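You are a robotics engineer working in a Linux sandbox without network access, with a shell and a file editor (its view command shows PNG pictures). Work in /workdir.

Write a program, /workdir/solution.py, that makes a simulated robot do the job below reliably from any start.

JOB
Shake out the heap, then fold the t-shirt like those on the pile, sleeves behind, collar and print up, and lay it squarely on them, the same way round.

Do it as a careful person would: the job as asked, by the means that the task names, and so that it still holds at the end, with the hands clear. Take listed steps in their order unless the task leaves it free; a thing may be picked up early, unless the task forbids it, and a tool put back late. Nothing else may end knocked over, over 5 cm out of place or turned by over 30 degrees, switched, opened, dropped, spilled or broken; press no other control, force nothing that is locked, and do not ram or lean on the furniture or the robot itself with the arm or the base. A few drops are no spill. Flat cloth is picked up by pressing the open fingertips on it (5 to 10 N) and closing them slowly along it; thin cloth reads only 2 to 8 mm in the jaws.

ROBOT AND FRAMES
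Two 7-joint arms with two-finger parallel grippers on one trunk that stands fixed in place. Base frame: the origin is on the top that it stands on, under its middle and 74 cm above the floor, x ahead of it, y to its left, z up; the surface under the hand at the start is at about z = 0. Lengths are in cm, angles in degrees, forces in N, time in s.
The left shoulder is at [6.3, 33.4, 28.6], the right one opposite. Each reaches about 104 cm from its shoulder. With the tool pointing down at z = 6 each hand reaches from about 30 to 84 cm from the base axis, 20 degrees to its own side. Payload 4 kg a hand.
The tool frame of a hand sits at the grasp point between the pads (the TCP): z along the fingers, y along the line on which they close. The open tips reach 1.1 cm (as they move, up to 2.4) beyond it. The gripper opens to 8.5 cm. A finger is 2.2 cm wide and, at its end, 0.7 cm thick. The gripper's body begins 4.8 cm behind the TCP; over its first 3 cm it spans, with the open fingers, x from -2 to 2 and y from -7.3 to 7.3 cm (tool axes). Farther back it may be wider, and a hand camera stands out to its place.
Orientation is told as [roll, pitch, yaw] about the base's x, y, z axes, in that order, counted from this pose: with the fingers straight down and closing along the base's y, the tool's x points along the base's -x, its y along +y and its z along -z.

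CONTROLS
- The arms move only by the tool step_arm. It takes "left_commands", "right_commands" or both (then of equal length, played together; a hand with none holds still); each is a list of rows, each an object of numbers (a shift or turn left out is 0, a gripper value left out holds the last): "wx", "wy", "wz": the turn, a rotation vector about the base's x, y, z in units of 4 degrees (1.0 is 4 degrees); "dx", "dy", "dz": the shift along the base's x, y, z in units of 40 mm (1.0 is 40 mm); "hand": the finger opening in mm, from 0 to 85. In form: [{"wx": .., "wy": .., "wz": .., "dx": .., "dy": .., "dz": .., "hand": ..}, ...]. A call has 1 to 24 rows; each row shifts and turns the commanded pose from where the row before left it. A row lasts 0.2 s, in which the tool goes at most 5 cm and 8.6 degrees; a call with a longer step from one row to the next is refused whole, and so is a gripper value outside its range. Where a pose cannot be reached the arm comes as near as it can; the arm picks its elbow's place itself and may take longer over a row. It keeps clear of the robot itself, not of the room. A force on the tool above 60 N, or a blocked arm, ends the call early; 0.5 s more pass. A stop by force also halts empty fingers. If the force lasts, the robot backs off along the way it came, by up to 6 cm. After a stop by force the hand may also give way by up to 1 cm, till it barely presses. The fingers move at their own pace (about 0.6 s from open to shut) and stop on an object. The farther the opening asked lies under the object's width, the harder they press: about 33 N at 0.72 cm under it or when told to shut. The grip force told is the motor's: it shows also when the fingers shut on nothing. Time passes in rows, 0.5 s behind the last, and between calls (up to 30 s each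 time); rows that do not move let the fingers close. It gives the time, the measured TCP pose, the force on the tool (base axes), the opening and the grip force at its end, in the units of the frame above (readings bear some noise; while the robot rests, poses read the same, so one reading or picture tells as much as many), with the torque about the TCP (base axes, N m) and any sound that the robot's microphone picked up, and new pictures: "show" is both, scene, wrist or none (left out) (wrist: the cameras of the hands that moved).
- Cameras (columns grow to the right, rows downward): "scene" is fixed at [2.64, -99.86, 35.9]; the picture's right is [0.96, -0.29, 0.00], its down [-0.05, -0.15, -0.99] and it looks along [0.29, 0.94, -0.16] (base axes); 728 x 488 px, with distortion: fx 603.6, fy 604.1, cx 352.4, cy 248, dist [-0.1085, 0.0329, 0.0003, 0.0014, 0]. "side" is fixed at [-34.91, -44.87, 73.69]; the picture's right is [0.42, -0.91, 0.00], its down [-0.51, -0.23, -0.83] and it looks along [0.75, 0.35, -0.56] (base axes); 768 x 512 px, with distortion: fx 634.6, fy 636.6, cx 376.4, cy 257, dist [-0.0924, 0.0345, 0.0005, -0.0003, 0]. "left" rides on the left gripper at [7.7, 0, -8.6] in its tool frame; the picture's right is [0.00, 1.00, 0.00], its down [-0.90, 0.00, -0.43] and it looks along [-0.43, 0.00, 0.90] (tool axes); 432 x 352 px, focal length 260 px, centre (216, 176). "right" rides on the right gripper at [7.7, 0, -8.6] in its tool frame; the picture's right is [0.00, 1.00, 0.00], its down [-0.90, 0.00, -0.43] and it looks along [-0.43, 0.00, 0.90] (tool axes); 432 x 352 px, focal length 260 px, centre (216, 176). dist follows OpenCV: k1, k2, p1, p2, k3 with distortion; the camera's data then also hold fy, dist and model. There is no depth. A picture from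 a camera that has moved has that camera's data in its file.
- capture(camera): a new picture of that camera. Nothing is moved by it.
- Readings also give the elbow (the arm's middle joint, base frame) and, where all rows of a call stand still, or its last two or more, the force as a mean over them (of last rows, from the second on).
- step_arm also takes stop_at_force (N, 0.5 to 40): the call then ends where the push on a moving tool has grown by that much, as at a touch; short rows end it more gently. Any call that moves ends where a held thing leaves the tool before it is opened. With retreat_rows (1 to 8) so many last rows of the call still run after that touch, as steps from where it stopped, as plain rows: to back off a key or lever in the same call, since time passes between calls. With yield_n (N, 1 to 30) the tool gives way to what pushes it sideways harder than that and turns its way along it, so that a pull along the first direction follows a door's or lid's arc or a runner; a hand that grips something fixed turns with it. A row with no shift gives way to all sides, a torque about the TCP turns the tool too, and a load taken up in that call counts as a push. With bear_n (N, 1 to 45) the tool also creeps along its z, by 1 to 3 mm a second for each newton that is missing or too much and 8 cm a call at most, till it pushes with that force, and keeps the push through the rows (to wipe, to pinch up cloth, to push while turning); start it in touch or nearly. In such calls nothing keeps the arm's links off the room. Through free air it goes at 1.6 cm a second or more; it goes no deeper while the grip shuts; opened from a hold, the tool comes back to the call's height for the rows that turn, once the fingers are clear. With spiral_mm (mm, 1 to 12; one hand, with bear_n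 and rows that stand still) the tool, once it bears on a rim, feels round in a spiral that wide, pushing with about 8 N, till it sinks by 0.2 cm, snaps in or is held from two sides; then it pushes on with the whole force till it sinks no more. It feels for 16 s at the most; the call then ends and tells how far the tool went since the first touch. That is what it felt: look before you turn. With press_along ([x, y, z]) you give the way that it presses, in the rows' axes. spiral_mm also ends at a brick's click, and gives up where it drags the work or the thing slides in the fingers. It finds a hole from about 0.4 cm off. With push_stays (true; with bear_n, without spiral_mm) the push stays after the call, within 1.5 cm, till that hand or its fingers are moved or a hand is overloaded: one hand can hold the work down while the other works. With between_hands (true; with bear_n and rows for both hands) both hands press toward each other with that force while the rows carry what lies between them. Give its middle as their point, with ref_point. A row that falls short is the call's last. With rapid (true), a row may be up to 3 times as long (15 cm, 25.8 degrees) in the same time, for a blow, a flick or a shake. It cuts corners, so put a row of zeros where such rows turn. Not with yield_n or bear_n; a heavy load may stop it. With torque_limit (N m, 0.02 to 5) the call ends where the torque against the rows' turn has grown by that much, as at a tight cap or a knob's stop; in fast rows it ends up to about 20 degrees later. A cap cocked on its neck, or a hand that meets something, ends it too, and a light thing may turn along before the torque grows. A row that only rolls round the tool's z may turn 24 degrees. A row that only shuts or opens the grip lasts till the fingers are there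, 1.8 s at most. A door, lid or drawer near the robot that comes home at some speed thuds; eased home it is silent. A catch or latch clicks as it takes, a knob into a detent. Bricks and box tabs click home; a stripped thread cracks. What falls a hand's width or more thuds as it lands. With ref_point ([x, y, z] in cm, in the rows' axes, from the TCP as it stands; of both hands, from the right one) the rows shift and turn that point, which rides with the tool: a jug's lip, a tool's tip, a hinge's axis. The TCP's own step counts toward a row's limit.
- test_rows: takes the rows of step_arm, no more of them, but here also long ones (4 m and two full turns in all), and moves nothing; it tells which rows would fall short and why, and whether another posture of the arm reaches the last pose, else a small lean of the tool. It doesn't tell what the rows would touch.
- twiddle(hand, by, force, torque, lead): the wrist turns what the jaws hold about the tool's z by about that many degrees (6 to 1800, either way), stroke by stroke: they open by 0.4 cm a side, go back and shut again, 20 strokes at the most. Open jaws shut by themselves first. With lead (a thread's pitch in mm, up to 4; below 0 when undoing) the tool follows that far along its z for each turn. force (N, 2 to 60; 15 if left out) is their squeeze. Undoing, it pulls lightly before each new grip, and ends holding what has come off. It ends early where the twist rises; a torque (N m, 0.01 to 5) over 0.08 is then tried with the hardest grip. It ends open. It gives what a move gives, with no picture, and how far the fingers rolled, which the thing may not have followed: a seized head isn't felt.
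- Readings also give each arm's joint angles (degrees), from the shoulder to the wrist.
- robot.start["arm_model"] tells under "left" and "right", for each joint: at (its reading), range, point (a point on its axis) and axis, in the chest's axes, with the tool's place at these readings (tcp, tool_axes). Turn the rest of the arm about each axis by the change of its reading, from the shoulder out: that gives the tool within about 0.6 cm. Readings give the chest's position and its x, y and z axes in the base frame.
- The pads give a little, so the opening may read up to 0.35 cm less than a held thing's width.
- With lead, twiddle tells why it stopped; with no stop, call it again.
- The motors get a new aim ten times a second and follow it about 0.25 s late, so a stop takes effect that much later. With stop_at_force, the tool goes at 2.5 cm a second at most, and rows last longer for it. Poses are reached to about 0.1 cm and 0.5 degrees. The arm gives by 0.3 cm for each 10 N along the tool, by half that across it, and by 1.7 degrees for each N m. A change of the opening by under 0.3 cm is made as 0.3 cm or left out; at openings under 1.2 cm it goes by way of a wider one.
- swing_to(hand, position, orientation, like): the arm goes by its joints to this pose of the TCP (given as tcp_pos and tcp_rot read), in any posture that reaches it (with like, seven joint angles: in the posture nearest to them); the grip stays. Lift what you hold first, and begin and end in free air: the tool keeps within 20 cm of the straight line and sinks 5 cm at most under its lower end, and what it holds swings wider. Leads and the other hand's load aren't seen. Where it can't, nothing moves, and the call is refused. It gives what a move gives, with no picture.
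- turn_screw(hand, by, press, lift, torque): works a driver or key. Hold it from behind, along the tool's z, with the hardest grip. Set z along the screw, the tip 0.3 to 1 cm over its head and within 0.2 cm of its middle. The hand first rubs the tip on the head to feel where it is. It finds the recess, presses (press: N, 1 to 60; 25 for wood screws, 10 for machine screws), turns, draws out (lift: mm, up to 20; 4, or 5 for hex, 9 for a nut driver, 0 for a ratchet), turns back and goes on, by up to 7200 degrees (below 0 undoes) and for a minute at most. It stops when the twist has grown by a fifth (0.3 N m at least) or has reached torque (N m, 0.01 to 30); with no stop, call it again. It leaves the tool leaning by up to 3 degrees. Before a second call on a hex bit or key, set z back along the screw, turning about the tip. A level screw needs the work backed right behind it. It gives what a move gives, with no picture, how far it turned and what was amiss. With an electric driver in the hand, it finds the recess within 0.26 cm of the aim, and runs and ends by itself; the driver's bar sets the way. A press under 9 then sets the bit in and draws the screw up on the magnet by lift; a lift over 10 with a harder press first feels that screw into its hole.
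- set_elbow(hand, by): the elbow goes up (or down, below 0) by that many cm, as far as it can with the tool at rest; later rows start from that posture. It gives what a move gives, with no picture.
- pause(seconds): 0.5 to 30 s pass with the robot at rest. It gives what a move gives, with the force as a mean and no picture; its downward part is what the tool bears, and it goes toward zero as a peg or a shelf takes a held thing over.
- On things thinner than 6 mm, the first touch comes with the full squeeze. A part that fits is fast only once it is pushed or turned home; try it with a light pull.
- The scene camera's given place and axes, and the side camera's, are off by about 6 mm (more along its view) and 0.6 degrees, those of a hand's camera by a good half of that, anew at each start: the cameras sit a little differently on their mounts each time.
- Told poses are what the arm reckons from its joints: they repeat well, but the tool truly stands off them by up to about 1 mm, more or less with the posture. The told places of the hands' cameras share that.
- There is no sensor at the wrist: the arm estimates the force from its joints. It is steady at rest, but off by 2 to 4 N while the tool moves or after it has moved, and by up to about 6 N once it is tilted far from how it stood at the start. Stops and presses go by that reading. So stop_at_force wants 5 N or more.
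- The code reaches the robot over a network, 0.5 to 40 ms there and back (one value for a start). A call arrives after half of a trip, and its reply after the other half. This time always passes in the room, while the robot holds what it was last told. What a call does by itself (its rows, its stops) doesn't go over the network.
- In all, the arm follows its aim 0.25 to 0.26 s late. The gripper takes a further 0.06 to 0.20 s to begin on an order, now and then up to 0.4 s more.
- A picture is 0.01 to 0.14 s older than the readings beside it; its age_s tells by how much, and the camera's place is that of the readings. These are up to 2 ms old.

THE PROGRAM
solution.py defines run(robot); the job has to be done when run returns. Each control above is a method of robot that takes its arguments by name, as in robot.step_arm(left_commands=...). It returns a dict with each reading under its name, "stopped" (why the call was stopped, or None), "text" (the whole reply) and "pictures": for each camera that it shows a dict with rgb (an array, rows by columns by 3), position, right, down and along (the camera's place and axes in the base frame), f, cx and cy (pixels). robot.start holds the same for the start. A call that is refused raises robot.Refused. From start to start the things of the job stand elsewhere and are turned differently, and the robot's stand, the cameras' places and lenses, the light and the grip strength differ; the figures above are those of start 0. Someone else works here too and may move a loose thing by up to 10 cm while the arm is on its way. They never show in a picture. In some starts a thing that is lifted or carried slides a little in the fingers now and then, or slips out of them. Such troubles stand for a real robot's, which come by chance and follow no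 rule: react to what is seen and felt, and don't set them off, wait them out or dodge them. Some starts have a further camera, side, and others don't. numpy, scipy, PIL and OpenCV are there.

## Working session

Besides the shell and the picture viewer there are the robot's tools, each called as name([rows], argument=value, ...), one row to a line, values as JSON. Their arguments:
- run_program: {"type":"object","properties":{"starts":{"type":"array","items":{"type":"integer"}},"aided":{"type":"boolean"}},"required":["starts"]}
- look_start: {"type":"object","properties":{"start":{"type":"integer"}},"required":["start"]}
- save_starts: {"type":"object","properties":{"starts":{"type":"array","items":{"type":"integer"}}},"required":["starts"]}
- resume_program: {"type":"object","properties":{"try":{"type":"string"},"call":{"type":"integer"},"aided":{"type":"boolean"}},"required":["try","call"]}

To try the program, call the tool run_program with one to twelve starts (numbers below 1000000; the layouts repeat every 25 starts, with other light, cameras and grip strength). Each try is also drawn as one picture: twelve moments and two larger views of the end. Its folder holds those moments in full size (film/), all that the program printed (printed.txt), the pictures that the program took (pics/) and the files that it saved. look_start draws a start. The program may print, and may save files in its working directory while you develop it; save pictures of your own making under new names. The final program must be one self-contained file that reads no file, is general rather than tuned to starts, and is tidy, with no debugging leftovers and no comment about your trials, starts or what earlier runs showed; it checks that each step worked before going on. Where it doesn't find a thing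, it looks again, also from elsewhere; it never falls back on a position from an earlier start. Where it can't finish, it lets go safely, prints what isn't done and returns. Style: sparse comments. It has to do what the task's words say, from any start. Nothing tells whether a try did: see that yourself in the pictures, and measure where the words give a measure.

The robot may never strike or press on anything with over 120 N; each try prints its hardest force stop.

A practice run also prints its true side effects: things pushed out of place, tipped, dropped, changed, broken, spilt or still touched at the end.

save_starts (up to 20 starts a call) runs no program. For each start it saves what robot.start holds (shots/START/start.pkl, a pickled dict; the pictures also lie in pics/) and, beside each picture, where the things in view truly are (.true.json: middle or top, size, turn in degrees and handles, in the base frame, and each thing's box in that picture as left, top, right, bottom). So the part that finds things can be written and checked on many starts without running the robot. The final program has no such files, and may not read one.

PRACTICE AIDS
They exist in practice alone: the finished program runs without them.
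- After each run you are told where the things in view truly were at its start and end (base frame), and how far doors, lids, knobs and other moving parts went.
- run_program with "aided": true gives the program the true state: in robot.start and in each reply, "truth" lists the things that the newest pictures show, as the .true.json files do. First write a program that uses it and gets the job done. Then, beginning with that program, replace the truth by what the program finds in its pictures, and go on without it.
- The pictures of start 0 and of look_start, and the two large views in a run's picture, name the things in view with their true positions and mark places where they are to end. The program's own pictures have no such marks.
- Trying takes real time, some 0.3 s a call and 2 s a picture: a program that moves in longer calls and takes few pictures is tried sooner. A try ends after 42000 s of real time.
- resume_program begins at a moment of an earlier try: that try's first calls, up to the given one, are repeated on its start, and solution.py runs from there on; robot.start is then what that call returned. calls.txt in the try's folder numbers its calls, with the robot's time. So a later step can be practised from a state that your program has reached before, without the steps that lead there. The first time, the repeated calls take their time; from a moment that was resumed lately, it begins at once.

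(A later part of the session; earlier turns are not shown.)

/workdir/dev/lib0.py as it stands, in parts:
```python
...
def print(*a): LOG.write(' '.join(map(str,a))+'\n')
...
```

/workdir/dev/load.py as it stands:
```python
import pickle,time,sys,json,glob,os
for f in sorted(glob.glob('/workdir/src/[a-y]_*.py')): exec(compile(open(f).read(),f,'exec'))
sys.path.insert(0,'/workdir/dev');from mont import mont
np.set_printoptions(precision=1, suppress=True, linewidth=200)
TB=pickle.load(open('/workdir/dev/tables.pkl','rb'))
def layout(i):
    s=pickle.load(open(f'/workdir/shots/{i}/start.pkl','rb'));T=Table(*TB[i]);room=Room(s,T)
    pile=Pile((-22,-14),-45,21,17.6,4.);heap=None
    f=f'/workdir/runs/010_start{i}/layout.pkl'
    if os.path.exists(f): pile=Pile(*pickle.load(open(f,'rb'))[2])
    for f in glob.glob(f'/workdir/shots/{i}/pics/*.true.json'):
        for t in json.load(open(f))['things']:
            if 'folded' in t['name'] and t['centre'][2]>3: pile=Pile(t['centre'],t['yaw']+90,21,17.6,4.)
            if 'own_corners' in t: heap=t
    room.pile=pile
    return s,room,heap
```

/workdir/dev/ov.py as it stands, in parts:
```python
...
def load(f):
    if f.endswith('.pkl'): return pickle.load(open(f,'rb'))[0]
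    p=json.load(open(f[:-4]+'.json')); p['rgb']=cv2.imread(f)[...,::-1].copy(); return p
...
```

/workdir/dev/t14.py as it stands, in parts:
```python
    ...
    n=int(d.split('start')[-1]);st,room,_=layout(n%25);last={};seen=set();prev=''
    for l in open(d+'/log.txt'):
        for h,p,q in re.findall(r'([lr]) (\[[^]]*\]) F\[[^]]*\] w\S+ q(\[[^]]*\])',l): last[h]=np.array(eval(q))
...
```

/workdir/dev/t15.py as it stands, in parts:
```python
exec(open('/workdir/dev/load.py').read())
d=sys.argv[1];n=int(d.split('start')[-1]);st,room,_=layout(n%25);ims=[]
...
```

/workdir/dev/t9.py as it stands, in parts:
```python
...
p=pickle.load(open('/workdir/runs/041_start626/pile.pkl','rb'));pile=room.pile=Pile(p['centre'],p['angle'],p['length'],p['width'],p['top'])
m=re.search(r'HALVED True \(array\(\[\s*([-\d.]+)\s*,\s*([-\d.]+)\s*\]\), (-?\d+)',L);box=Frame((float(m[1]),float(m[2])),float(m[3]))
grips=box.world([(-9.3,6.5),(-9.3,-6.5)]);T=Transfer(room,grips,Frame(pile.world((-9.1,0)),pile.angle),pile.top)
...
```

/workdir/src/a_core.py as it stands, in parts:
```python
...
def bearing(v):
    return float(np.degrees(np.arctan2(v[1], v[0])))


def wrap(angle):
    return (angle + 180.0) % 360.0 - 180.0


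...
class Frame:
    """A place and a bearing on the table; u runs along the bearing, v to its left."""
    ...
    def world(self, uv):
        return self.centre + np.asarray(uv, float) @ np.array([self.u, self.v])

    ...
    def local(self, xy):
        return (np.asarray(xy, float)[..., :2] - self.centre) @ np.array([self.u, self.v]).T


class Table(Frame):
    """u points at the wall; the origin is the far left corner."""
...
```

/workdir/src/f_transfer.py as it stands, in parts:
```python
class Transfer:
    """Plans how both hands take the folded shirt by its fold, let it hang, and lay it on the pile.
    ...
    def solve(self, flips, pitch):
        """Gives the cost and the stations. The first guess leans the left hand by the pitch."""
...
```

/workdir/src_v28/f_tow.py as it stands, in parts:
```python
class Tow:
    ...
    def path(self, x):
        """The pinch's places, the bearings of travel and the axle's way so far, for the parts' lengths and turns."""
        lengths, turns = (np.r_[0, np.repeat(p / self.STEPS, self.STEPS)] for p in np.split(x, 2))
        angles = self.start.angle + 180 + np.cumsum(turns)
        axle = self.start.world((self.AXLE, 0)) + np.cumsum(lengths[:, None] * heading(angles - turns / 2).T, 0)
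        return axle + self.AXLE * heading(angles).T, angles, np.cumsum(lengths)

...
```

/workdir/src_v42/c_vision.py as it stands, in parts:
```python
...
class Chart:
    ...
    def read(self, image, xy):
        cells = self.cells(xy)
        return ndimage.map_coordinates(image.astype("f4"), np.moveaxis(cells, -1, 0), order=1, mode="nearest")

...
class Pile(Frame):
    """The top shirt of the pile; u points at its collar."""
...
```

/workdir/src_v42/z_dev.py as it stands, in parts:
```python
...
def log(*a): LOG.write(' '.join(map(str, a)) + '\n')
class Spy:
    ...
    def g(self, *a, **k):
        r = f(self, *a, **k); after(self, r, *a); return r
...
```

View /workdir/dev/a.png

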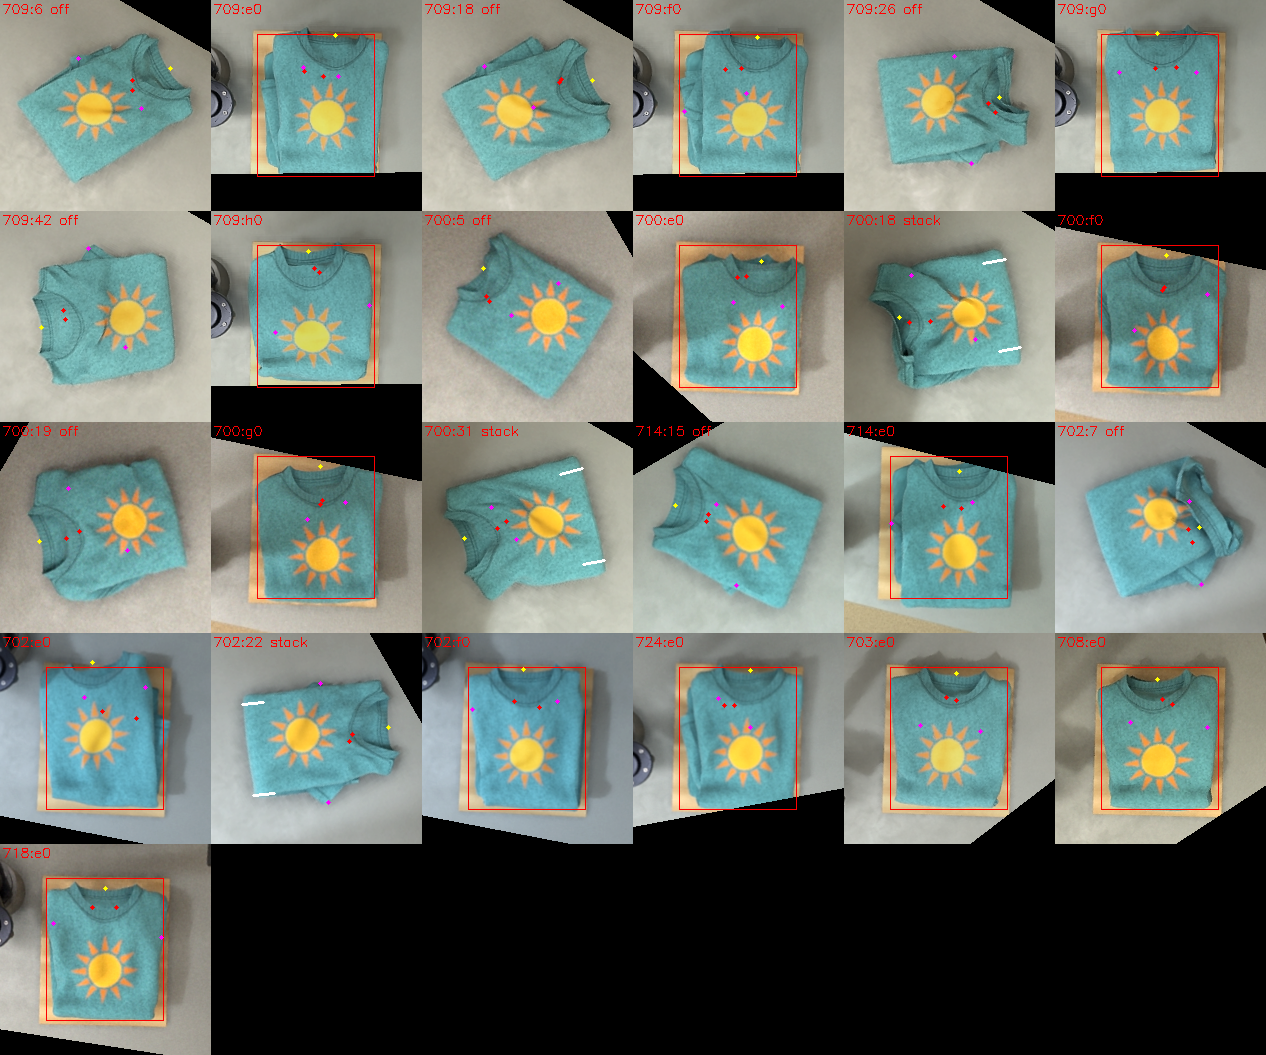

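```bash
cd /workdir; cat > dev/t16.py <<'EOF'
exec(open('/workdir/dev/load.py').read())
import re
nums=lambda s:np.array([float(x) for x in re.findall(r'-?\d+\.?\d*',s)])
for d in sorted(glob.glob('/workdir/runs/04[13-9]_start*')+glob.glob('/workdir/runs/05*_start*')):
    if len(sys.argv)>1 and os.path.basename(d)[:3]<sys.argv[1]: continue
    fresh=False;sv=None
    for l in open(d+'/log.txt'):
        if l.startswith('LOOK'): look=int(l.split()[1])
        if l.startswith('PILE'): p=nums(l);pile=Frame(p[:2],p[2])
        if l.startswith('HALVED True'): h=nums(l);box=Frame(h[:2],h[2])
        if l.startswith('MOVE stack'): m=eval(l[11:]);fresh=True
        if l.startswith('SURVEY') and fresh: fresh=False;sv=nums(l.replace('inf','99'))
        if l.startswith('END') and sv is not None:
            o=pickle.load(open(f'{d}/shape_{look}.pkl','rb'))[0];g=np.array([m['l'][0][:2],m['r'][0][:2]]);G=Frame(g.mean(0),bearing(g[0]-g[1])-90)
            uv=G.local(o);band=uv[(uv[:,0]>0.5)&(uv[:,0]<4)];a,b=np.median(band[band[:,1]>0,1]),np.median(band[band[:,1]<0,1]);gl=box.local(g.mean(0))
            t=eval(l[l.index('{'):]);c=pile.local(t['corners']) if t else np.zeros((4,2));nk=pile.local(t['neck']) if t else np.zeros(2)
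            print(os.path.basename(d)[:3],d[-3:],'pa %4d'%pile.angle,'edge w %.1f mid %+.1f'%(a-b,(a+b)/2),'skew %+3d'%wrap(G.angle-box.angle),'len %.1f gu %.1f'%(h[3],gl[0]),'| over',sv[:4],'sun',sv[4:6],'| true u %.1f %.1f v %.1f %.1f'%(*np.sort(c[:,0]).reshape(2,2).mean(1),*np.sort(c[:,1]).reshape(2,2).mean(1)),'neck',nk);sv=None
EOF
python3 dev/t16.py
```

```text
041 625 pa   11 edge w 15.8 mid -0.1 skew  -1 len 21.9 gu -9.6 | over [ 0.6  0.2 -0.   0.6] sun [ 1.3 -1. ] | true u -10.3 8.7 v -9.1 8.3 neck [ 8.9 -1.3]
041 625 pa   11 edge w 17.0 mid +0.7 skew  -6 len 21.8 gu -8.5 | over [1.1 1.4 0.1 0.3] sun [ 2.  -1.7] | true u -9.9 8.9 v -7.4 9.1 neck [10.5  1.9]
041 627 pa  -21 edge w 16.0 mid -0.3 skew  +0 len 22.1 gu -9.3 | over [0.9 1.  0.3 0.4] sun [99. 99.] | true u -10.3 9.6 v -9.0 8.9 neck [10.9  0.8]
041 628 pa  -68 edge w 16.7 mid -0.0 skew  +0 len 22.8 gu -9.9 | over [ 1.3  0.6 -0.3  1.7] sun [ 1.8 -0.2] | true u -10.1 10.2 v -8.6 9.0 neck [11.5 -0.7]
041 628 pa  -68 edge w 17.6 mid -0.7 skew  +1 len 21.3 gu -9.2 | over [ 0.3  0.5 -0.2  2.2] sun [ 0.6 -1.3] | true u -9.9 9.5 v -10.1 6.9 neck [ 9.8 -2.5]
041 632 pa   23 edge w 17.0 mid -0.5 skew  +0 len 22.0 gu -9.2 | over [-0.3 -0.1  0.4  1.4] sun [ 0.4 -1.3] | true u -11.1 8.6 v -9.3 8.2 neck [ 8.5 -1.8]
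041 633 pa  -63 edge w 16.6 mid +0.0 skew  -2 len 22.3 gu -9.7 | over [ 6.4  1.1  1.4 -0.3] sun [-2.1  1. ] | true u 9.1 21.4 v -6.8 9.2 neck [19.  -0.8]
041 635 pa   52 edge w 17.0 mid +0.7 skew  -2 len 21.0 gu -9.0 | over [0.5 1.  0.4 1.6] sun [ 1.  -0.2] | true u -9.6 8.9 v -8.2 9.4 neck [10.  -0.1]
041 635 pa   53 edge w 16.7 mid +0.4 skew  +0 len 21.4 gu -9.3 | over [ 0.1 -0.3  0.6  0.2] sun [ 1.4 -0.7] | true u -10.3 9.3 v -8.7 8.4 neck [ 9.2 -0.6]
041 636 pa   16 edge w 15.8 mid +0.1 skew  +0 len 20.3 gu -8.7 | over [ 0.8 -0.5  0.7  0.9] sun [ 2.2 -1.5] | true u -9.3 10.4 v -8.9 7.7 neck [10. -2.]
041 636 pa   18 edge w 16.3 mid -0.1 skew  -1 len 21.6 gu -9.2 | over [ 0.4  0.4  0.9 -0.1] sun [ 1.1 -0. ] | true u -10.0 9.6 v -8.9 8.5 neck [10.1  0.6]
041 638 pa   47 edge w 16.6 mid -0.2 skew  +1 len 23.2 gu -10.1 | over [ 0.2 -0.   0.8  1.3] sun [ 1.  -0.5] | true u -11.7 8.9 v -8.9 8.8 neck [ 9.7 -0.6]
041 643 pa  -20 edge w 17.2 mid -0.6 skew  +0 len 22.8 gu -9.3 | over [0.6 0.4 0.6 0.5] sun [1.6 0.2] | true u -10.6 10.4 v -8.7 8.3 neck [10.7  0. ]
041 643 pa  -21 edge w 17.7 mid -0.6 skew  -1 len 22.7 gu -9.8 | over [0.5 1.2 0.6 2.8] sun [ 0.8 -1.7] | true u -10.7 9.5 v -10.0 8.0 neck [10.9  0.7]
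041 644 pa  -63 edge w 17.0 mid +0.1 skew  -3 len 22.1 gu -9.6 | over [1.  1.8 0.1 0.2] sun [1.8 0.7] | true u -10.3 9.1 v -8.5 10.3 neck [9.9 0.3]
041 649 pa  -56 edge w 15.9 mid +0.2 skew  -1 len 23.6 gu -10.5 | over [ 7.2  0.8  1.3 -0. ] sun [-1.5  0.7] | true u 10.1 21.6 v -7.1 7.8 neck [17.4  1.4]
043 700 pa   11 edge w 18.2 mid -0.1 skew  -1 len 21.5 gu -9.1 | over [ 0.  -0.   0.2  1.9] sun [ 0.1 -2.8] | true u -10.4 8.8 v -9.6 8.9 neck [ 9.  -3.6]
043 700 pa   11 edge w 17.5 mid -0.1 skew  +1 len 22.0 gu -9.0 | over [0.1 0.8 0.4 1.9] sun [ 0.4 -0.6] | true u -10.6 7.9 v -9.9 8.6 neck [ 9.8 -1. ]
043 700 pa   11 edge w 18.8 mid -0.2 skew  +0 len 21.8 gu -9.5 | over [0.5 0.7 0.2 1.7] sun [ 0.4 -1.2] | true u -10.9 8.1 v -10.5 8.8 neck [ 9.8 -0.7]
043 702 pa  -20 edge w 18.1 mid +1.0 skew  -2 len 21.2 gu -9.0 | over [3.9 2.4 0.  1.2] sun [4.8 1.6] | true u -10.4 11.8 v -6.8 10.7 neck [12.3  2.4]
043 702 pa  -19 edge w 16.1 mid +0.5 skew  +0 len 22.7 gu -9.8 | over [1.1 0.5 0.1 0.2] sun [ 1.8 -0.1] | true u -11.2 10.5 v -7.8 8.9 neck [11.2  0.6]
043 703 pa  -67 edge w 16.9 mid -0.6 skew  +4 len 21.5 gu -9.1 | over [1.1 0.3 0.  0.8] sun [1.8 0.1] | true u -10.6 9.5 v -8.9 9.2 neck [10.4 -1.2]
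043 708 pa  -63 edge w 15.8 mid +0.1 skew  -2 len 21.7 gu -8.9 | over [0.4 1.2 0.3 0. ] sun [1.  0.3] | true u -10.3 9.3 v -8.7 8.8 neck [9.5 0.4]
043 709 pa  -44 edge w 15.8 mid -0.6 skew  +4 len 23.3 gu -10.3 | over [ 1.7  0.2 -0.   2.8] sun [ 2.6 -1.6] | true u -11.3 10.5 v -11.0 6.3 neck [11.1 -3.2]
043 709 pa  -44 edge w 16.1 mid -0.4 skew  +5 len 22.5 gu -9.7 | over [1.8 0.7 0.  3. ] sun [ 2.3 -1.8] | true u -10.6 9.9 v -11.1 5.8 neck [10.9 -3.1]
043 709 pa  -44 edge w 16.6 mid +0.5 skew  +1 len 21.9 gu -9.6 | over [2.3 0.2 0.  0.8] sun [ 2.7 -0.3] | true u -10.7 11.2 v -9.2 7.8 neck [11.5  0.2]
043 709 pa  -44 edge w 18.1 mid +1.1 skew  -1 len 20.9 gu -9.1 | over [1.  2.5 0.  0. ] sun [1.4 0.7] | true u -9.6 9.4 v -7.6 9.9 neck [10.4  1.1]
043 712 pa  -67 edge w 16.0 mid +0.2 skew  +0 len 21.9 gu -9.3 | over [-1.8  1.2  2.7  0.1] sun [-1.9  0.1] | true u -13.7 7.8 v -7.2 8.2 neck [ 8.1 -0.5]
043 714 pa   14 edge w 18.2 mid -0.6 skew  +4 len 23.9 gu -10.4 | over [0.  0.  2.  2.6] sun [-0.  -2.4] | true u -13.0 8.8 v -9.8 6.9 neck [ 9.1 -1.6]
043 718 pa  -21 edge w 16.7 mid +0.2 skew  +0 len 22.2 gu -9.7 | over [ 0.2  0.7 -0.1  1. ] sun [1.1 0. ] | true u -10.9 9.1 v -9.1 9.3 neck [ 9.9 -0. ]
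043 719 pa  -64 edge w 16.7 mid -0.1 skew  -3 len 22.0 gu -9.3 | over [ 1.1  0.9  0.  -0. ] sun [ 2.  -0.2] | true u -11.0 9.8 v -8.3 9.3 neck [10.1 -0.2]
043 724 pa  -55 edge w 16.1 mid -0.4 skew  +2 len 22.6 gu -9.9 | over [1.3 0.5 0.3 1.3] sun [ 2.1 -1.2] | true u -11.0 10.5 v -9.9 6.8 neck [10.9 -2. ]
```

```bash
cd /workdir; cat > dev/t17.py <<'EOF'
exec(open('/workdir/dev/load.py').read())
import re
nums=lambda s:np.array([float(x) for x in re.findall(r'-?\d+\.?\d*',s)])
for s in sys.argv[1:]:
    d=f'/workdir/runs/043_start{s}';st,room,_=layout(int(s)%25);room.table=Table(*pickle.load(open(d+'/v000.pkl','rb'))[4])
    for l in open(d+'/log.txt'):
        if l.startswith('PILE'): p=nums(l);room.pile=pile=Pile(p[:2],*p[2:])
        if l.startswith('MOVE stack'): m=eval(l[11:]);break
    g=np.array([m['l'][0][:2],m['r'][0][:2]]);T=Transfer(room,g,Frame(pile.world((-9.3,0)),pile.angle),pile.top)
    best=min(((*T.solve(f,p),f) for f in itertools.product((0,1),repeat=2) for p in (0,45,75)),key=lambda r:r[0]);x=best[1];print(s,round(best[0]),best[2])
    print(np.c_[pile.local(x[12:,:2]),x[12:,2]-pile.top,wrap(x[12:,3]-pile.angle),x[12:,4:]].T)
EOF
python3 dev/t17.py 709 703 702 700
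```

```text
709 56 (0, 0)
[[ 17.7  16.1  12.2   7.7   3.2  -1.2  -5.3  -8.3  -9.3]
 [  6.1   0.9   0.    0.   -0.   -0.1  -0.2  -1.2  -0.3]
 [ 24.3  24.4  22.5  20.   16.   12.2   8.6   5.9  12.9]
 [ -1.9  -0.4  -0.   -0.   -0.1  -0.    0.   -1.    0.1]
 [  9.4  10.6  14.6  19.5  26.3  31.5  39.7  49.9  48.8]
 [  1.3   1.3   1.2   0.7  -0.6   0.8   5.9  18.9  10.2]
 [ 10.8  11.2   9.4   7.1   3.2  -3.5  -0.4  -1.4   1.6]
 [ -9.9 -10.8  -8.5  -4.8  -1.1   1.6   5.1   5.7   6.2]
 [  0.4   0.3   0.3   0.5   1.    1.7   1.1   0.7   0.4]
 [-12.2 -10.  -11.1 -12.9 -14.6 -15.8 -13.6 -12.4 -12.2]]
703 28 (1, 0)
[[ 13.   15.   12.1   7.7   3.2  -1.3  -5.3  -9.2  -9. ]
 [  6.3   1.    0.1   0.    0.    0.    0.   -0.   -0.1]
 [ 24.3  24.4  22.5  20.   16.   12.2   8.6   5.2  12.9]
 [  3.6   1.3   0.1   0.    0.    0.    0.   -0.1  -0.5]
 [-10.4 -14.1  -8.2  -0.7   6.9  14.8  21.7  28.8  28.3]
 [  0.5   2.7   1.1  -0.3  -1.2  -2.6  -5.6 -13.  -10.6]
 [ 15.3  17.1  16.4  15.7  16.9  18.3  19.   18.4  17. ]
 [ -9.5 -13.6 -10.7  -4.6   0.6   5.2   9.7  14.1  16.4]
 [  0.1   0.1   0.    0.1   0.1   0.1   0.2   0.5   0.3]
 [ -3.3  -0.3  -1.7  -3.1  -3.2  -3.4  -3.5  -3.4  -2.5]]
702 47 (0, 0)
[[ 18.7  16.4  12.3   7.8   3.2  -1.3  -5.3  -8.3  -8.9]
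 [  2.4   0.4  -0.   -0.2  -0.1   0.   -0.   -0.1  -0. ]
 [ 24.4  24.4  22.5  20.   16.   12.2   8.6   5.9  12.9]
 [ -5.8  -1.   -0.3  -0.2  -0.   -0.   -0.1  -1.2  -0.6]
 [ 16.4  21.5  27.8  33.7  34.   42.3  53.1  59.7  65.6]
 [ -0.4  -0.6  -1.4  -1.2  -0.3  -1.4  -3.4 -12.   -6.1]
 [  9.1   6.8   1.3  -3.9  -3.6   0.9   1.9   2.9   2.5]
 [ -7.4  -8.8  -8.4  -8.7  -7.5  -5.1  -3.6  -2.7  -1.6]
 [  0.   -0.2  -0.7  -1.9  -1.6  -0.7  -0.3  -0.2  -0.2]
 [-11.6  -8.1  -8.   -9.   -9.9 -10.6 -11.  -11.1 -11.3]]
700 40 (0, 0)
[[ 14.5  15.9  12.2   7.7   3.2  -1.3  -5.3  -9.1  -8.6]
 [  5.2   0.9   0.1   0.    0.    0.   -0.   -0.4  -0.8]
 [ 24.5  24.3  22.5  20.   16.   12.2   8.6   5.2  12.9]
 [  5.4   1.5   0.2   0.1   0.    0.   -0.1  -0.4  -0.8]
 [ 10.3  14.7  20.1  25.8  31.4  36.6  41.6  42.1  49.6]
 [ -1.4  -1.   -1.2  -1.6  -2.4  -4.7 -12.  -26.3 -19.1]
 [ 22.5  29.5  29.5  27.4  24.7  22.7  21.4  22.2  22.7]
 [  0.1  -0.3  -0.2  -0.1   0.    0.1   0.2   0.3   0.2]
 [  0.    0.    0.    0.    0.   -0.   -0.   -0.    0. ]
 [-10.   -9.8  -9.9  -9.9 -10.1 -10.1 -10.2 -10.3  -9.8]]
```

```bash
cd /workdir; cat > dev/t18.py <<'EOF'
exec(open('/workdir/dev/load.py').read())
import re
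np.set_printoptions(precision=2)
nums=lambda s:np.array([float(x) for x in re.findall(r'-?\d+\.?\d*',s)])
R=[]
for d in sorted(glob.glob('/workdir/runs/04[13]_start*')):
    fresh=False;sv=None
    for l in open(d+'/log.txt'):
        if l.startswith('LOOK'): look=int(l.split()[1])
        if l.startswith('PILE'): p=nums(l);pile=Frame(p[:2],p[2])
        if l.startswith('HALVED True'): h=nums(l);box=Frame(h[:2],h[2])
        if l.startswith('MOVE stack'): m=eval(l[11:]);fresh=True
        if l.startswith('SURVEY') and fresh: fresh=False;sv=nums(l.replace('inf','99'))
        if l.startswith('END') and sv is not None:
            o=pickle.load(open(f'{d}/shape_{look}.pkl','rb'))[0];g=np.array([m['l'][0][:2],m['r'][0][:2]]);G=Frame(g.mean(0),bearing(g[0]-g[1])-90)
            uv=G.local(o)
            def mid(a,b): band=uv[(uv[:,0]>a)&(uv[:,0]<b)];return (np.median(band[band[:,1]>0,1])+np.median(band[band[:,1]<0,1]))/2
            t=eval(l[l.index('{'):]);c=pile.local(t['corners']);nk=pile.local(t['neck']);sun=G.local(box.world(h[6:8]));gl=box.local(G.centre)
            if abs(nk[0]-10)<3 and '712' not in d and abs(sv[5])<9: R.append([int(d[-3:]),pile.angle>0,mid(.5,4),mid(6,11),mid(13,17),sun[1],nk[1]-gl[1],c[:,1].mean()-gl[1],sv[5]-gl[1],pile.local(t['centre'])[1]-gl[1],(sv[1]-sv[3])-gl[1]]);print(np.array(R[-1]))
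            sv=None
R=np.array(R)
for k,name in zip(range(6,11),'neck box sun centre over'.split()):
    y=R[:,k];print(name,'sd %.2f mean %.2f'%(y.std(),y.mean()),end=': ')
    for f in ([2],[3],[4],[5],[2,4],[1,2],[1,2,4],[1,2,5]):
        X=np.c_[R[:,f],np.ones(len(R))];w=np.linalg.lstsq(X,y,rcond=None)[0];print(f,w,'%.2f'%(y-X@w).std(),end='; ')
    print()
EOF
python3 dev/t18.py
```

```text
[625.     1.    -0.08  -0.09   0.27  -0.26  -1.5   -0.59  -1.2   -0.7   -0.6 ]
[625.     1.     0.68   0.64   1.8   -1.13   1.69   0.63  -1.87   0.04   0.93]
[628.     0.    -0.04  -0.43  -0.9    0.01  -0.95  -0.05  -0.47  -0.53  -1.37]
[628.     0.    -0.7   -0.64  -1.92  -0.84  -2.81  -1.92  -1.6   -0.93  -2.  ]
[632.     1.    -0.51  -0.31  -0.76  -1.07  -2.02  -0.72  -1.47  -0.72  -1.67]
[635.     1.     0.73   0.16   0.94   0.52  -0.31   0.38  -0.4   -0.29  -0.8 ]
[635.     1.     0.43  -0.22   0.6    0.5   -0.86  -0.38  -0.95  -0.61  -0.75]
[636.     1.     0.14  -0.05  -0.23  -0.58  -2.25  -0.85  -1.75  -1.04  -1.65]
[636.     1.    -0.15   0.13   0.21   0.37   0.41  -0.39  -0.17  -0.36   0.33]
[638.     1.    -0.15  -0.25  -0.47  -0.13  -0.48   0.06  -0.38   0.2   -1.18]
[643.     0.    -0.65   0.2   -0.53   0.45   0.11  -0.09   0.29   0.16  -0.01]
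[643.     0.    -0.6    0.17  -1.07  -0.72   0.68  -0.95  -1.69  -0.38  -1.59]
[644.     0.     0.05   0.2    0.49   0.32  -0.06   0.52   0.3    0.32   1.2 ]
[700.     1.    -0.08  -0.14   0.    -2.12  -3.92  -0.62  -3.1   -1.1   -2.2 ]
[700.     1.    -0.13  -0.08  -0.54  -0.21  -1.15  -0.83  -0.79  -0.73  -1.29]
[700.     1.    -0.16  -0.3   -0.64  -0.7   -0.92  -1.04  -1.41  -1.06  -1.21]
[702.     0.     1.04   0.75   1.29   2.6    2.5    2.11   1.74   1.13   1.34]
[702.     0.     0.5   -0.13   0.87   1.56   0.68   0.65  -0.02   0.26   0.38]
[703.     0.    -0.6   -0.83  -1.26  -0.64  -1.41  -0.07  -0.14  -0.32  -0.74]
[708.     0.     0.11   0.16   0.47   0.42   0.16  -0.21   0.04  -0.74   0.94]
[709.     0.    -0.63  -0.79  -1.4   -0.29  -3.24  -2.32  -1.59  -1.6   -2.59]
[709.     0.    -0.45  -0.38  -1.51  -0.5   -3.09  -2.55  -1.74  -1.42  -2.24]
[709.     0.     0.45  -0.04   0.14   1.19   0.32  -0.61  -0.22  -0.27  -0.52]
[709.     0.     1.07   0.78   1.68   1.6    1.45   1.51   1.04   0.91   2.84]
[714.     1.    -0.62  -0.93  -1.6   -0.85  -1.8   -1.61  -2.59  -0.97  -2.79]
[718.     0.     0.15  -0.1    0.09   0.37   0.01   0.14   0.02   0.18  -0.28]
[719.     0.    -0.12  -0.1    0.29  -0.7   -0.5    0.23  -0.46  -0.22   0.64]
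[724.     0.    -0.42  -0.32  -0.78  -0.38  -2.02  -1.54  -1.21  -0.74  -0.81]
neck sd 1.52 mean -0.76: [2] [ 1.97 -0.71] 1.15; [3] [ 2.79 -0.46] 0.98; [4] [ 1.11 -0.58] 1.07; [5] [ 1.1  -0.71] 1.10; [2, 4] [ 0.18  1.03 -0.59] 1.07; [1, 2] [-0.7   2.01 -0.41] 1.10; [1, 2, 4] [-0.84 -0.    1.16 -0.22] 0.99; [1, 2, 5] [-0.14  1.13  0.68 -0.64] 1.02; 
box sd 1.03 mean -0.40: [2] [ 1.56 -0.36] 0.66; [3] [ 1.81 -0.21] 0.70; [4] [ 0.87 -0.26] 0.59; [5] [ 0.65 -0.37] 0.82; [2, 4] [ 0.25  0.75 -0.27] 0.58; [1, 2] [-0.27  1.58 -0.24] 0.65; [1, 2, 4] [-0.36  0.17  0.81 -0.11] 0.56; [1, 2, 5] [-0.15  1.39  0.15 -0.29] 0.64; 
sun sd 1.04 mean -0.78: [2] [ 1.07 -0.75] 0.90; [3] [ 1.32 -0.64] 0.89; [4] [ 0.54 -0.69] 0.91; [5] [ 0.95 -0.74] 0.52; [2, 4] [ 0.72  0.2  -0.73] 0.89; [1, 2] [-1.05  1.13 -0.3 ] 0.73; [1, 2, 4] [-1.1   0.47  0.38 -0.24] 0.71; [1, 2, 5] [-0.33  0.01  0.88 -0.6 ] 0.50; 
centre sd 0.64 mean -0.41: [2] [ 0.79 -0.39] 0.49; [3] [ 1.07 -0.3 ] 0.45; [4] [ 0.44 -0.34] 0.47; [5] [ 0.46 -0.39] 0.46; [2, 4] [ 0.14  0.37 -0.35] 0.47; [1, 2] [-0.4   0.82 -0.22] 0.45; [1, 2, 4] [-0.45  0.04  0.45 -0.15] 0.41; [1, 2, 5] [-0.19  0.5   0.25 -0.31] 0.43; 
over sd 1.31 mean -0.63: [2] [ 1.78 -0.59] 0.96; [3] [ 2.49 -0.37] 0.81; [4] [ 1.11 -0.45] 0.76; [5] [ 0.88 -0.59] 1.01; [2, 4] [-0.8   1.48 -0.41] 0.74; [1, 2] [-0.89  1.83 -0.21] 0.86; [1, 2, 4] [-1.07 -1.04  1.66  0.07] 0.53; [1, 2, 5] [-0.73  1.59  0.19 -0.27] 0.85; 
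```

```bash
cd /workdir; grep -E "^HALVED|^SPREAD" runs/043_start714/log.txt | head -6 | cut -c1-200; python3 dev/tile.py 43 30 2.6 8 '714:*'
```

```text
SPREAD [] [38.  -8.1] 243 misfit 0.27 missing 0.6 beyond 1.0 hem -0.2..0.1 sides [[-0.0, 0.0, 0.2], [-0.1, 0.1, 0.2]]
SPREAD [1] [39.6 -8.4] 244 misfit 0.29 missing 0.5 beyond 0.9 hem 0.3..0.7 sides [[-0.5, 0.1, 0.4], [0.1, 0.1, 0.3]]
SPREAD [-1, 1] [38.9 -7.5] 243 misfit 0.21 missing 0.8 beyond 1.4 hem -0.0..1.3 sides [[-0.4, 0.0, 0.3], [-0.8, -0.0, 0.6]]
SPREAD [] [36.6 -9.4] 238 misfit 0.29 missing 0.8 beyond 0.7 hem -0.2..-0.0 sides [[0.2, 0.4, 0.5], [0.0, 0.1, 0.4]]
SPREAD [1] [37.9 -9.7] 239 misfit 0.12 missing 0.6 beyond 0.8 hem -0.1..0.7 sides [[-0.3, 0.0, 0.1], [-0.2, -0.1, 0.2]]
SPREAD [-1, 1] [37.2 -8.5] 238 misfit 0.23 missing 1.2 beyond 0.5 hem 0.1..0.6 sides [[-0.5, 0.0, 0.2], [-1.2, -0.0, 0.4]]
```

View /workdir/dev/a.png

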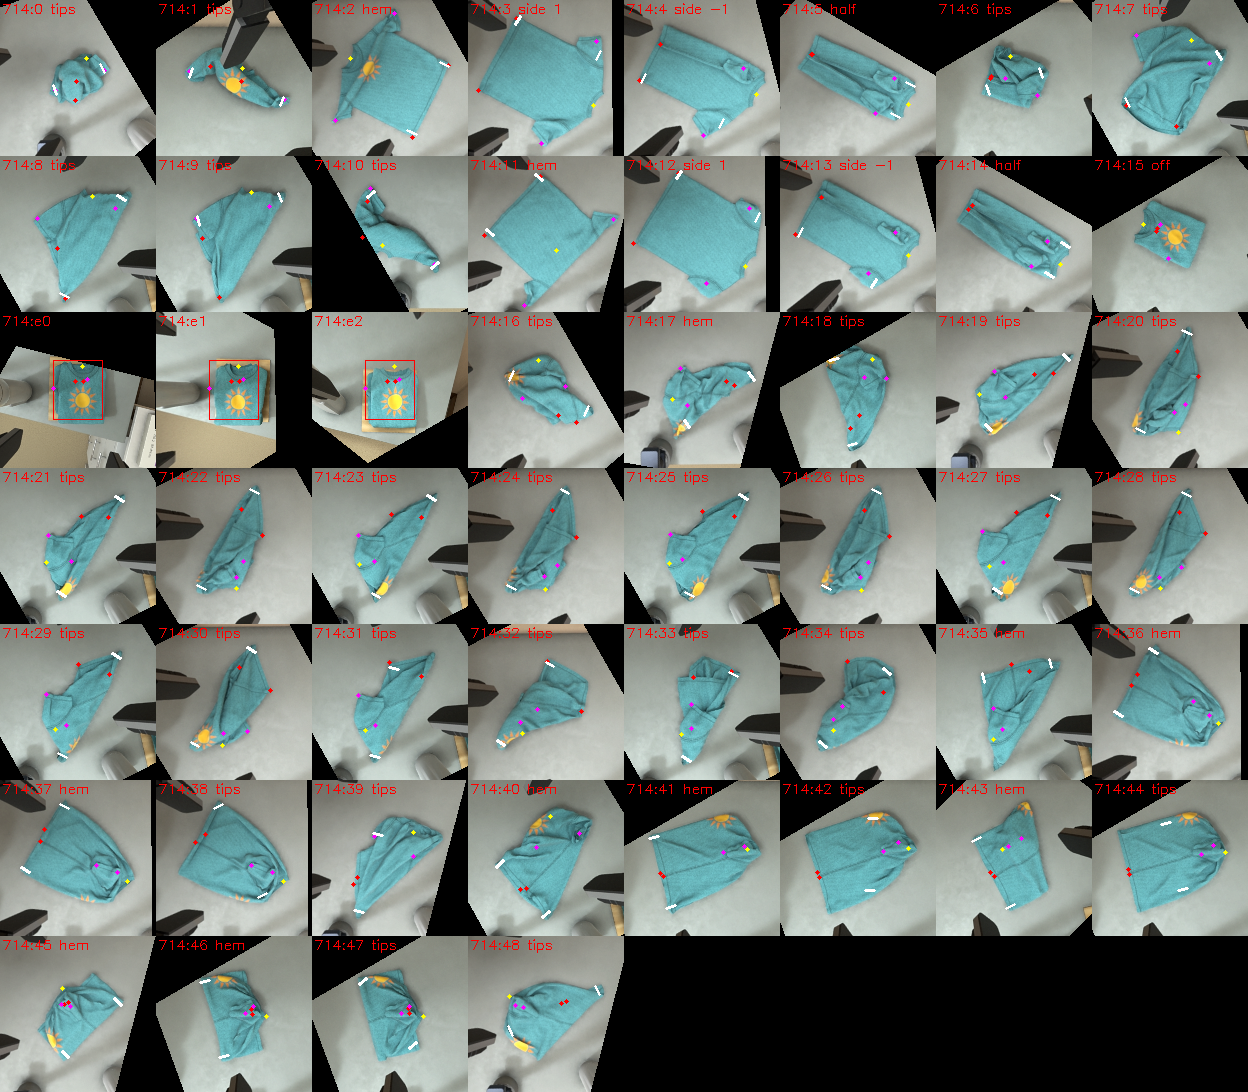

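```bash
cd /workdir; cat > dev/t19.py <<'EOF'
import re,glob,sys
for d in sorted(glob.glob('/workdir/runs/04[13]_start*') if len(sys.argv)<2 else glob.glob(f'/workdir/runs/{sys.argv[1]}_start*')):
    out=None
    for l in open(d+'/log.txt'):
        if l.startswith('LOOK') and out: print(out,'| area',l.split()[3],'sun',l.split()[5]);out=None
        if l.startswith('LOOK'): look=l.split()[1]
        if l.startswith('MOVE half'): out=f'{d[-12:-9]} {d[-3:]}:{look}'
        if out and l.startswith('#') and 'step_arm' in l and ('pinch' in l or 'carry' in l) and '/0.' not in l.split('w')[-1][:9]:
            out+=' '+('P' if 'pinch' in l else 'C')+'/'.join(sorted(re.findall(r'([lr]) \[[^]]*\] F\[[^]]*\] w([\d.]+)',l))[k][1] for k in (0,1))+('!' if 'left the tool' in l else '')
EOF
python3 dev/t19.py | cut -c1-120
```

```text
041 625:4 P0.2/0.2 C0.2/0.2 | area 354 sun 39
041 625:17 P0.31/0.43 C0.31/0.2 | area 372 sun 35
041 626:4 P0.21/0.15 C0.15/0.15 | area 363 sun 39
041 627:5 P0.65/0.2 C0.32/0.2 | area 364 sun 37
041 628:6 P0.68/0.24 C0.16/0.2 | area 372 sun 35
041 628:14 P0.16/0.29 C0.12/0.24 | area 375 sun 36
041 632:4 P0.64/0.2 C0.28/0.2 | area 392 sun 40
041 633:6 P3.56/3.52 P0.23/0.36 C0.23/0.33 | area 361 sun 37
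041 635:4 P0.23/0.32 C0.23/0.2 | area 367 sun 40
041 635:17 P0.29/0.72 C0.29/0.35 | area 358 sun 36
041 636:4 P0.21/0.21 C0.21/0.21 | area 306 sun 36
041 636:11 P0.21/0.21 C0.21/0.21 | area 337 sun 35
041 638:4 P0.67/0.0 | area 655 sun 0
041 638:5 P0.45/0.25 C0.45/0.25 | area 377 sun 41
041 643:4 P0.0/0.36 | area 710 sun 0
041 643:5 P0.48/0.36 C0.48/0.36 | area 403 sun 37
041 643:17 P0.36/0.52 C0.2/0.48 | area 402 sun 34
041 644:5 P0.2/0.24 C0.2/0.2 C0.2/0.2 C0.2/0.24 | area 369 sun 39
041 649:4 P0.18/0.22 C0.18/0.22 | area 356 sun 37
041 649:11 P0.0/0.37 | area 678 sun 0
041 649:12 P0.22/0.22 C0.18/0.22 | area 385 sun 40
043 700:4 P0.28/0.28 C0.28/0.24 | area 382 sun 41
043 700:17 P0.64/0.28 C0.4/0.28 | area 379 sun 33
043 700:29 P0.52/0.0 | area 714 sun 0
043 700:30 P0.8/0.32 C0.4/0.2 | area 392 sun 39
043 702:5 P0.0/0.27 | area 702 sun 0
043 702:6 P3.49/3.55 P0.24/0.36 C0.2/0.32 | area 364 sun 31
043 702:21 P3.55/3.52 P0.27/0.32 C0.27/0.27 | area 364 sun 37
043 703:5 P0.21/0.32 C0.21/0.32 | area 356 sun 34
043 708:5 P0.21/0.64 C0.21/0.28 | area 333 sun 36
043 709:5 P0.4/0.33 C0.36/0.33 | area 365 sun 36
043 709:16 P0.0/0.2 | area 642 sun 0
043 709:17 P0.2/0.23 C0.2/0.2 | area 369 sun 38
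043 709:25 P0.44/0.36 C0.4/0.33 | area 353 sun 34
043 709:41 P0.33/0.36 C0.33/0.33 | area 388 sun 36
043 710:4 P0.24/0.36 C0.24/0.36 | area 363 sun 40
043 712:5 P0.29/0.14 C0.29/0.14 | area 335 sun 38
043 714:5 P0.88/0.32 C0.0/0.32! C0.0/0.32 C0.0/0.32 | area 383 sun 0
043 714:14 P0.69/0.64 C0.24/0.56 C0.24/0.56 | area 415 sun 42
043 718:4 P0.19/0.29 C0.19/0.29 | area 374 sun 36
043 719:5 P0.2/0.2 C0.2/0.2 C0.2/0.2 C0.2/0.2 C0.2/0.2 | area 336 sun 30
043 724:4 P0.19/0.36 C0.19/0.31 | area 367 sun 38
```

```bash
cd /workdir; python3 dev/tile.py 43 26 4.6 5 714:5,6 702:5,6,7 700:17,18,29,30,31 709:16,17,18,25,26
```

```text
(no output)
```

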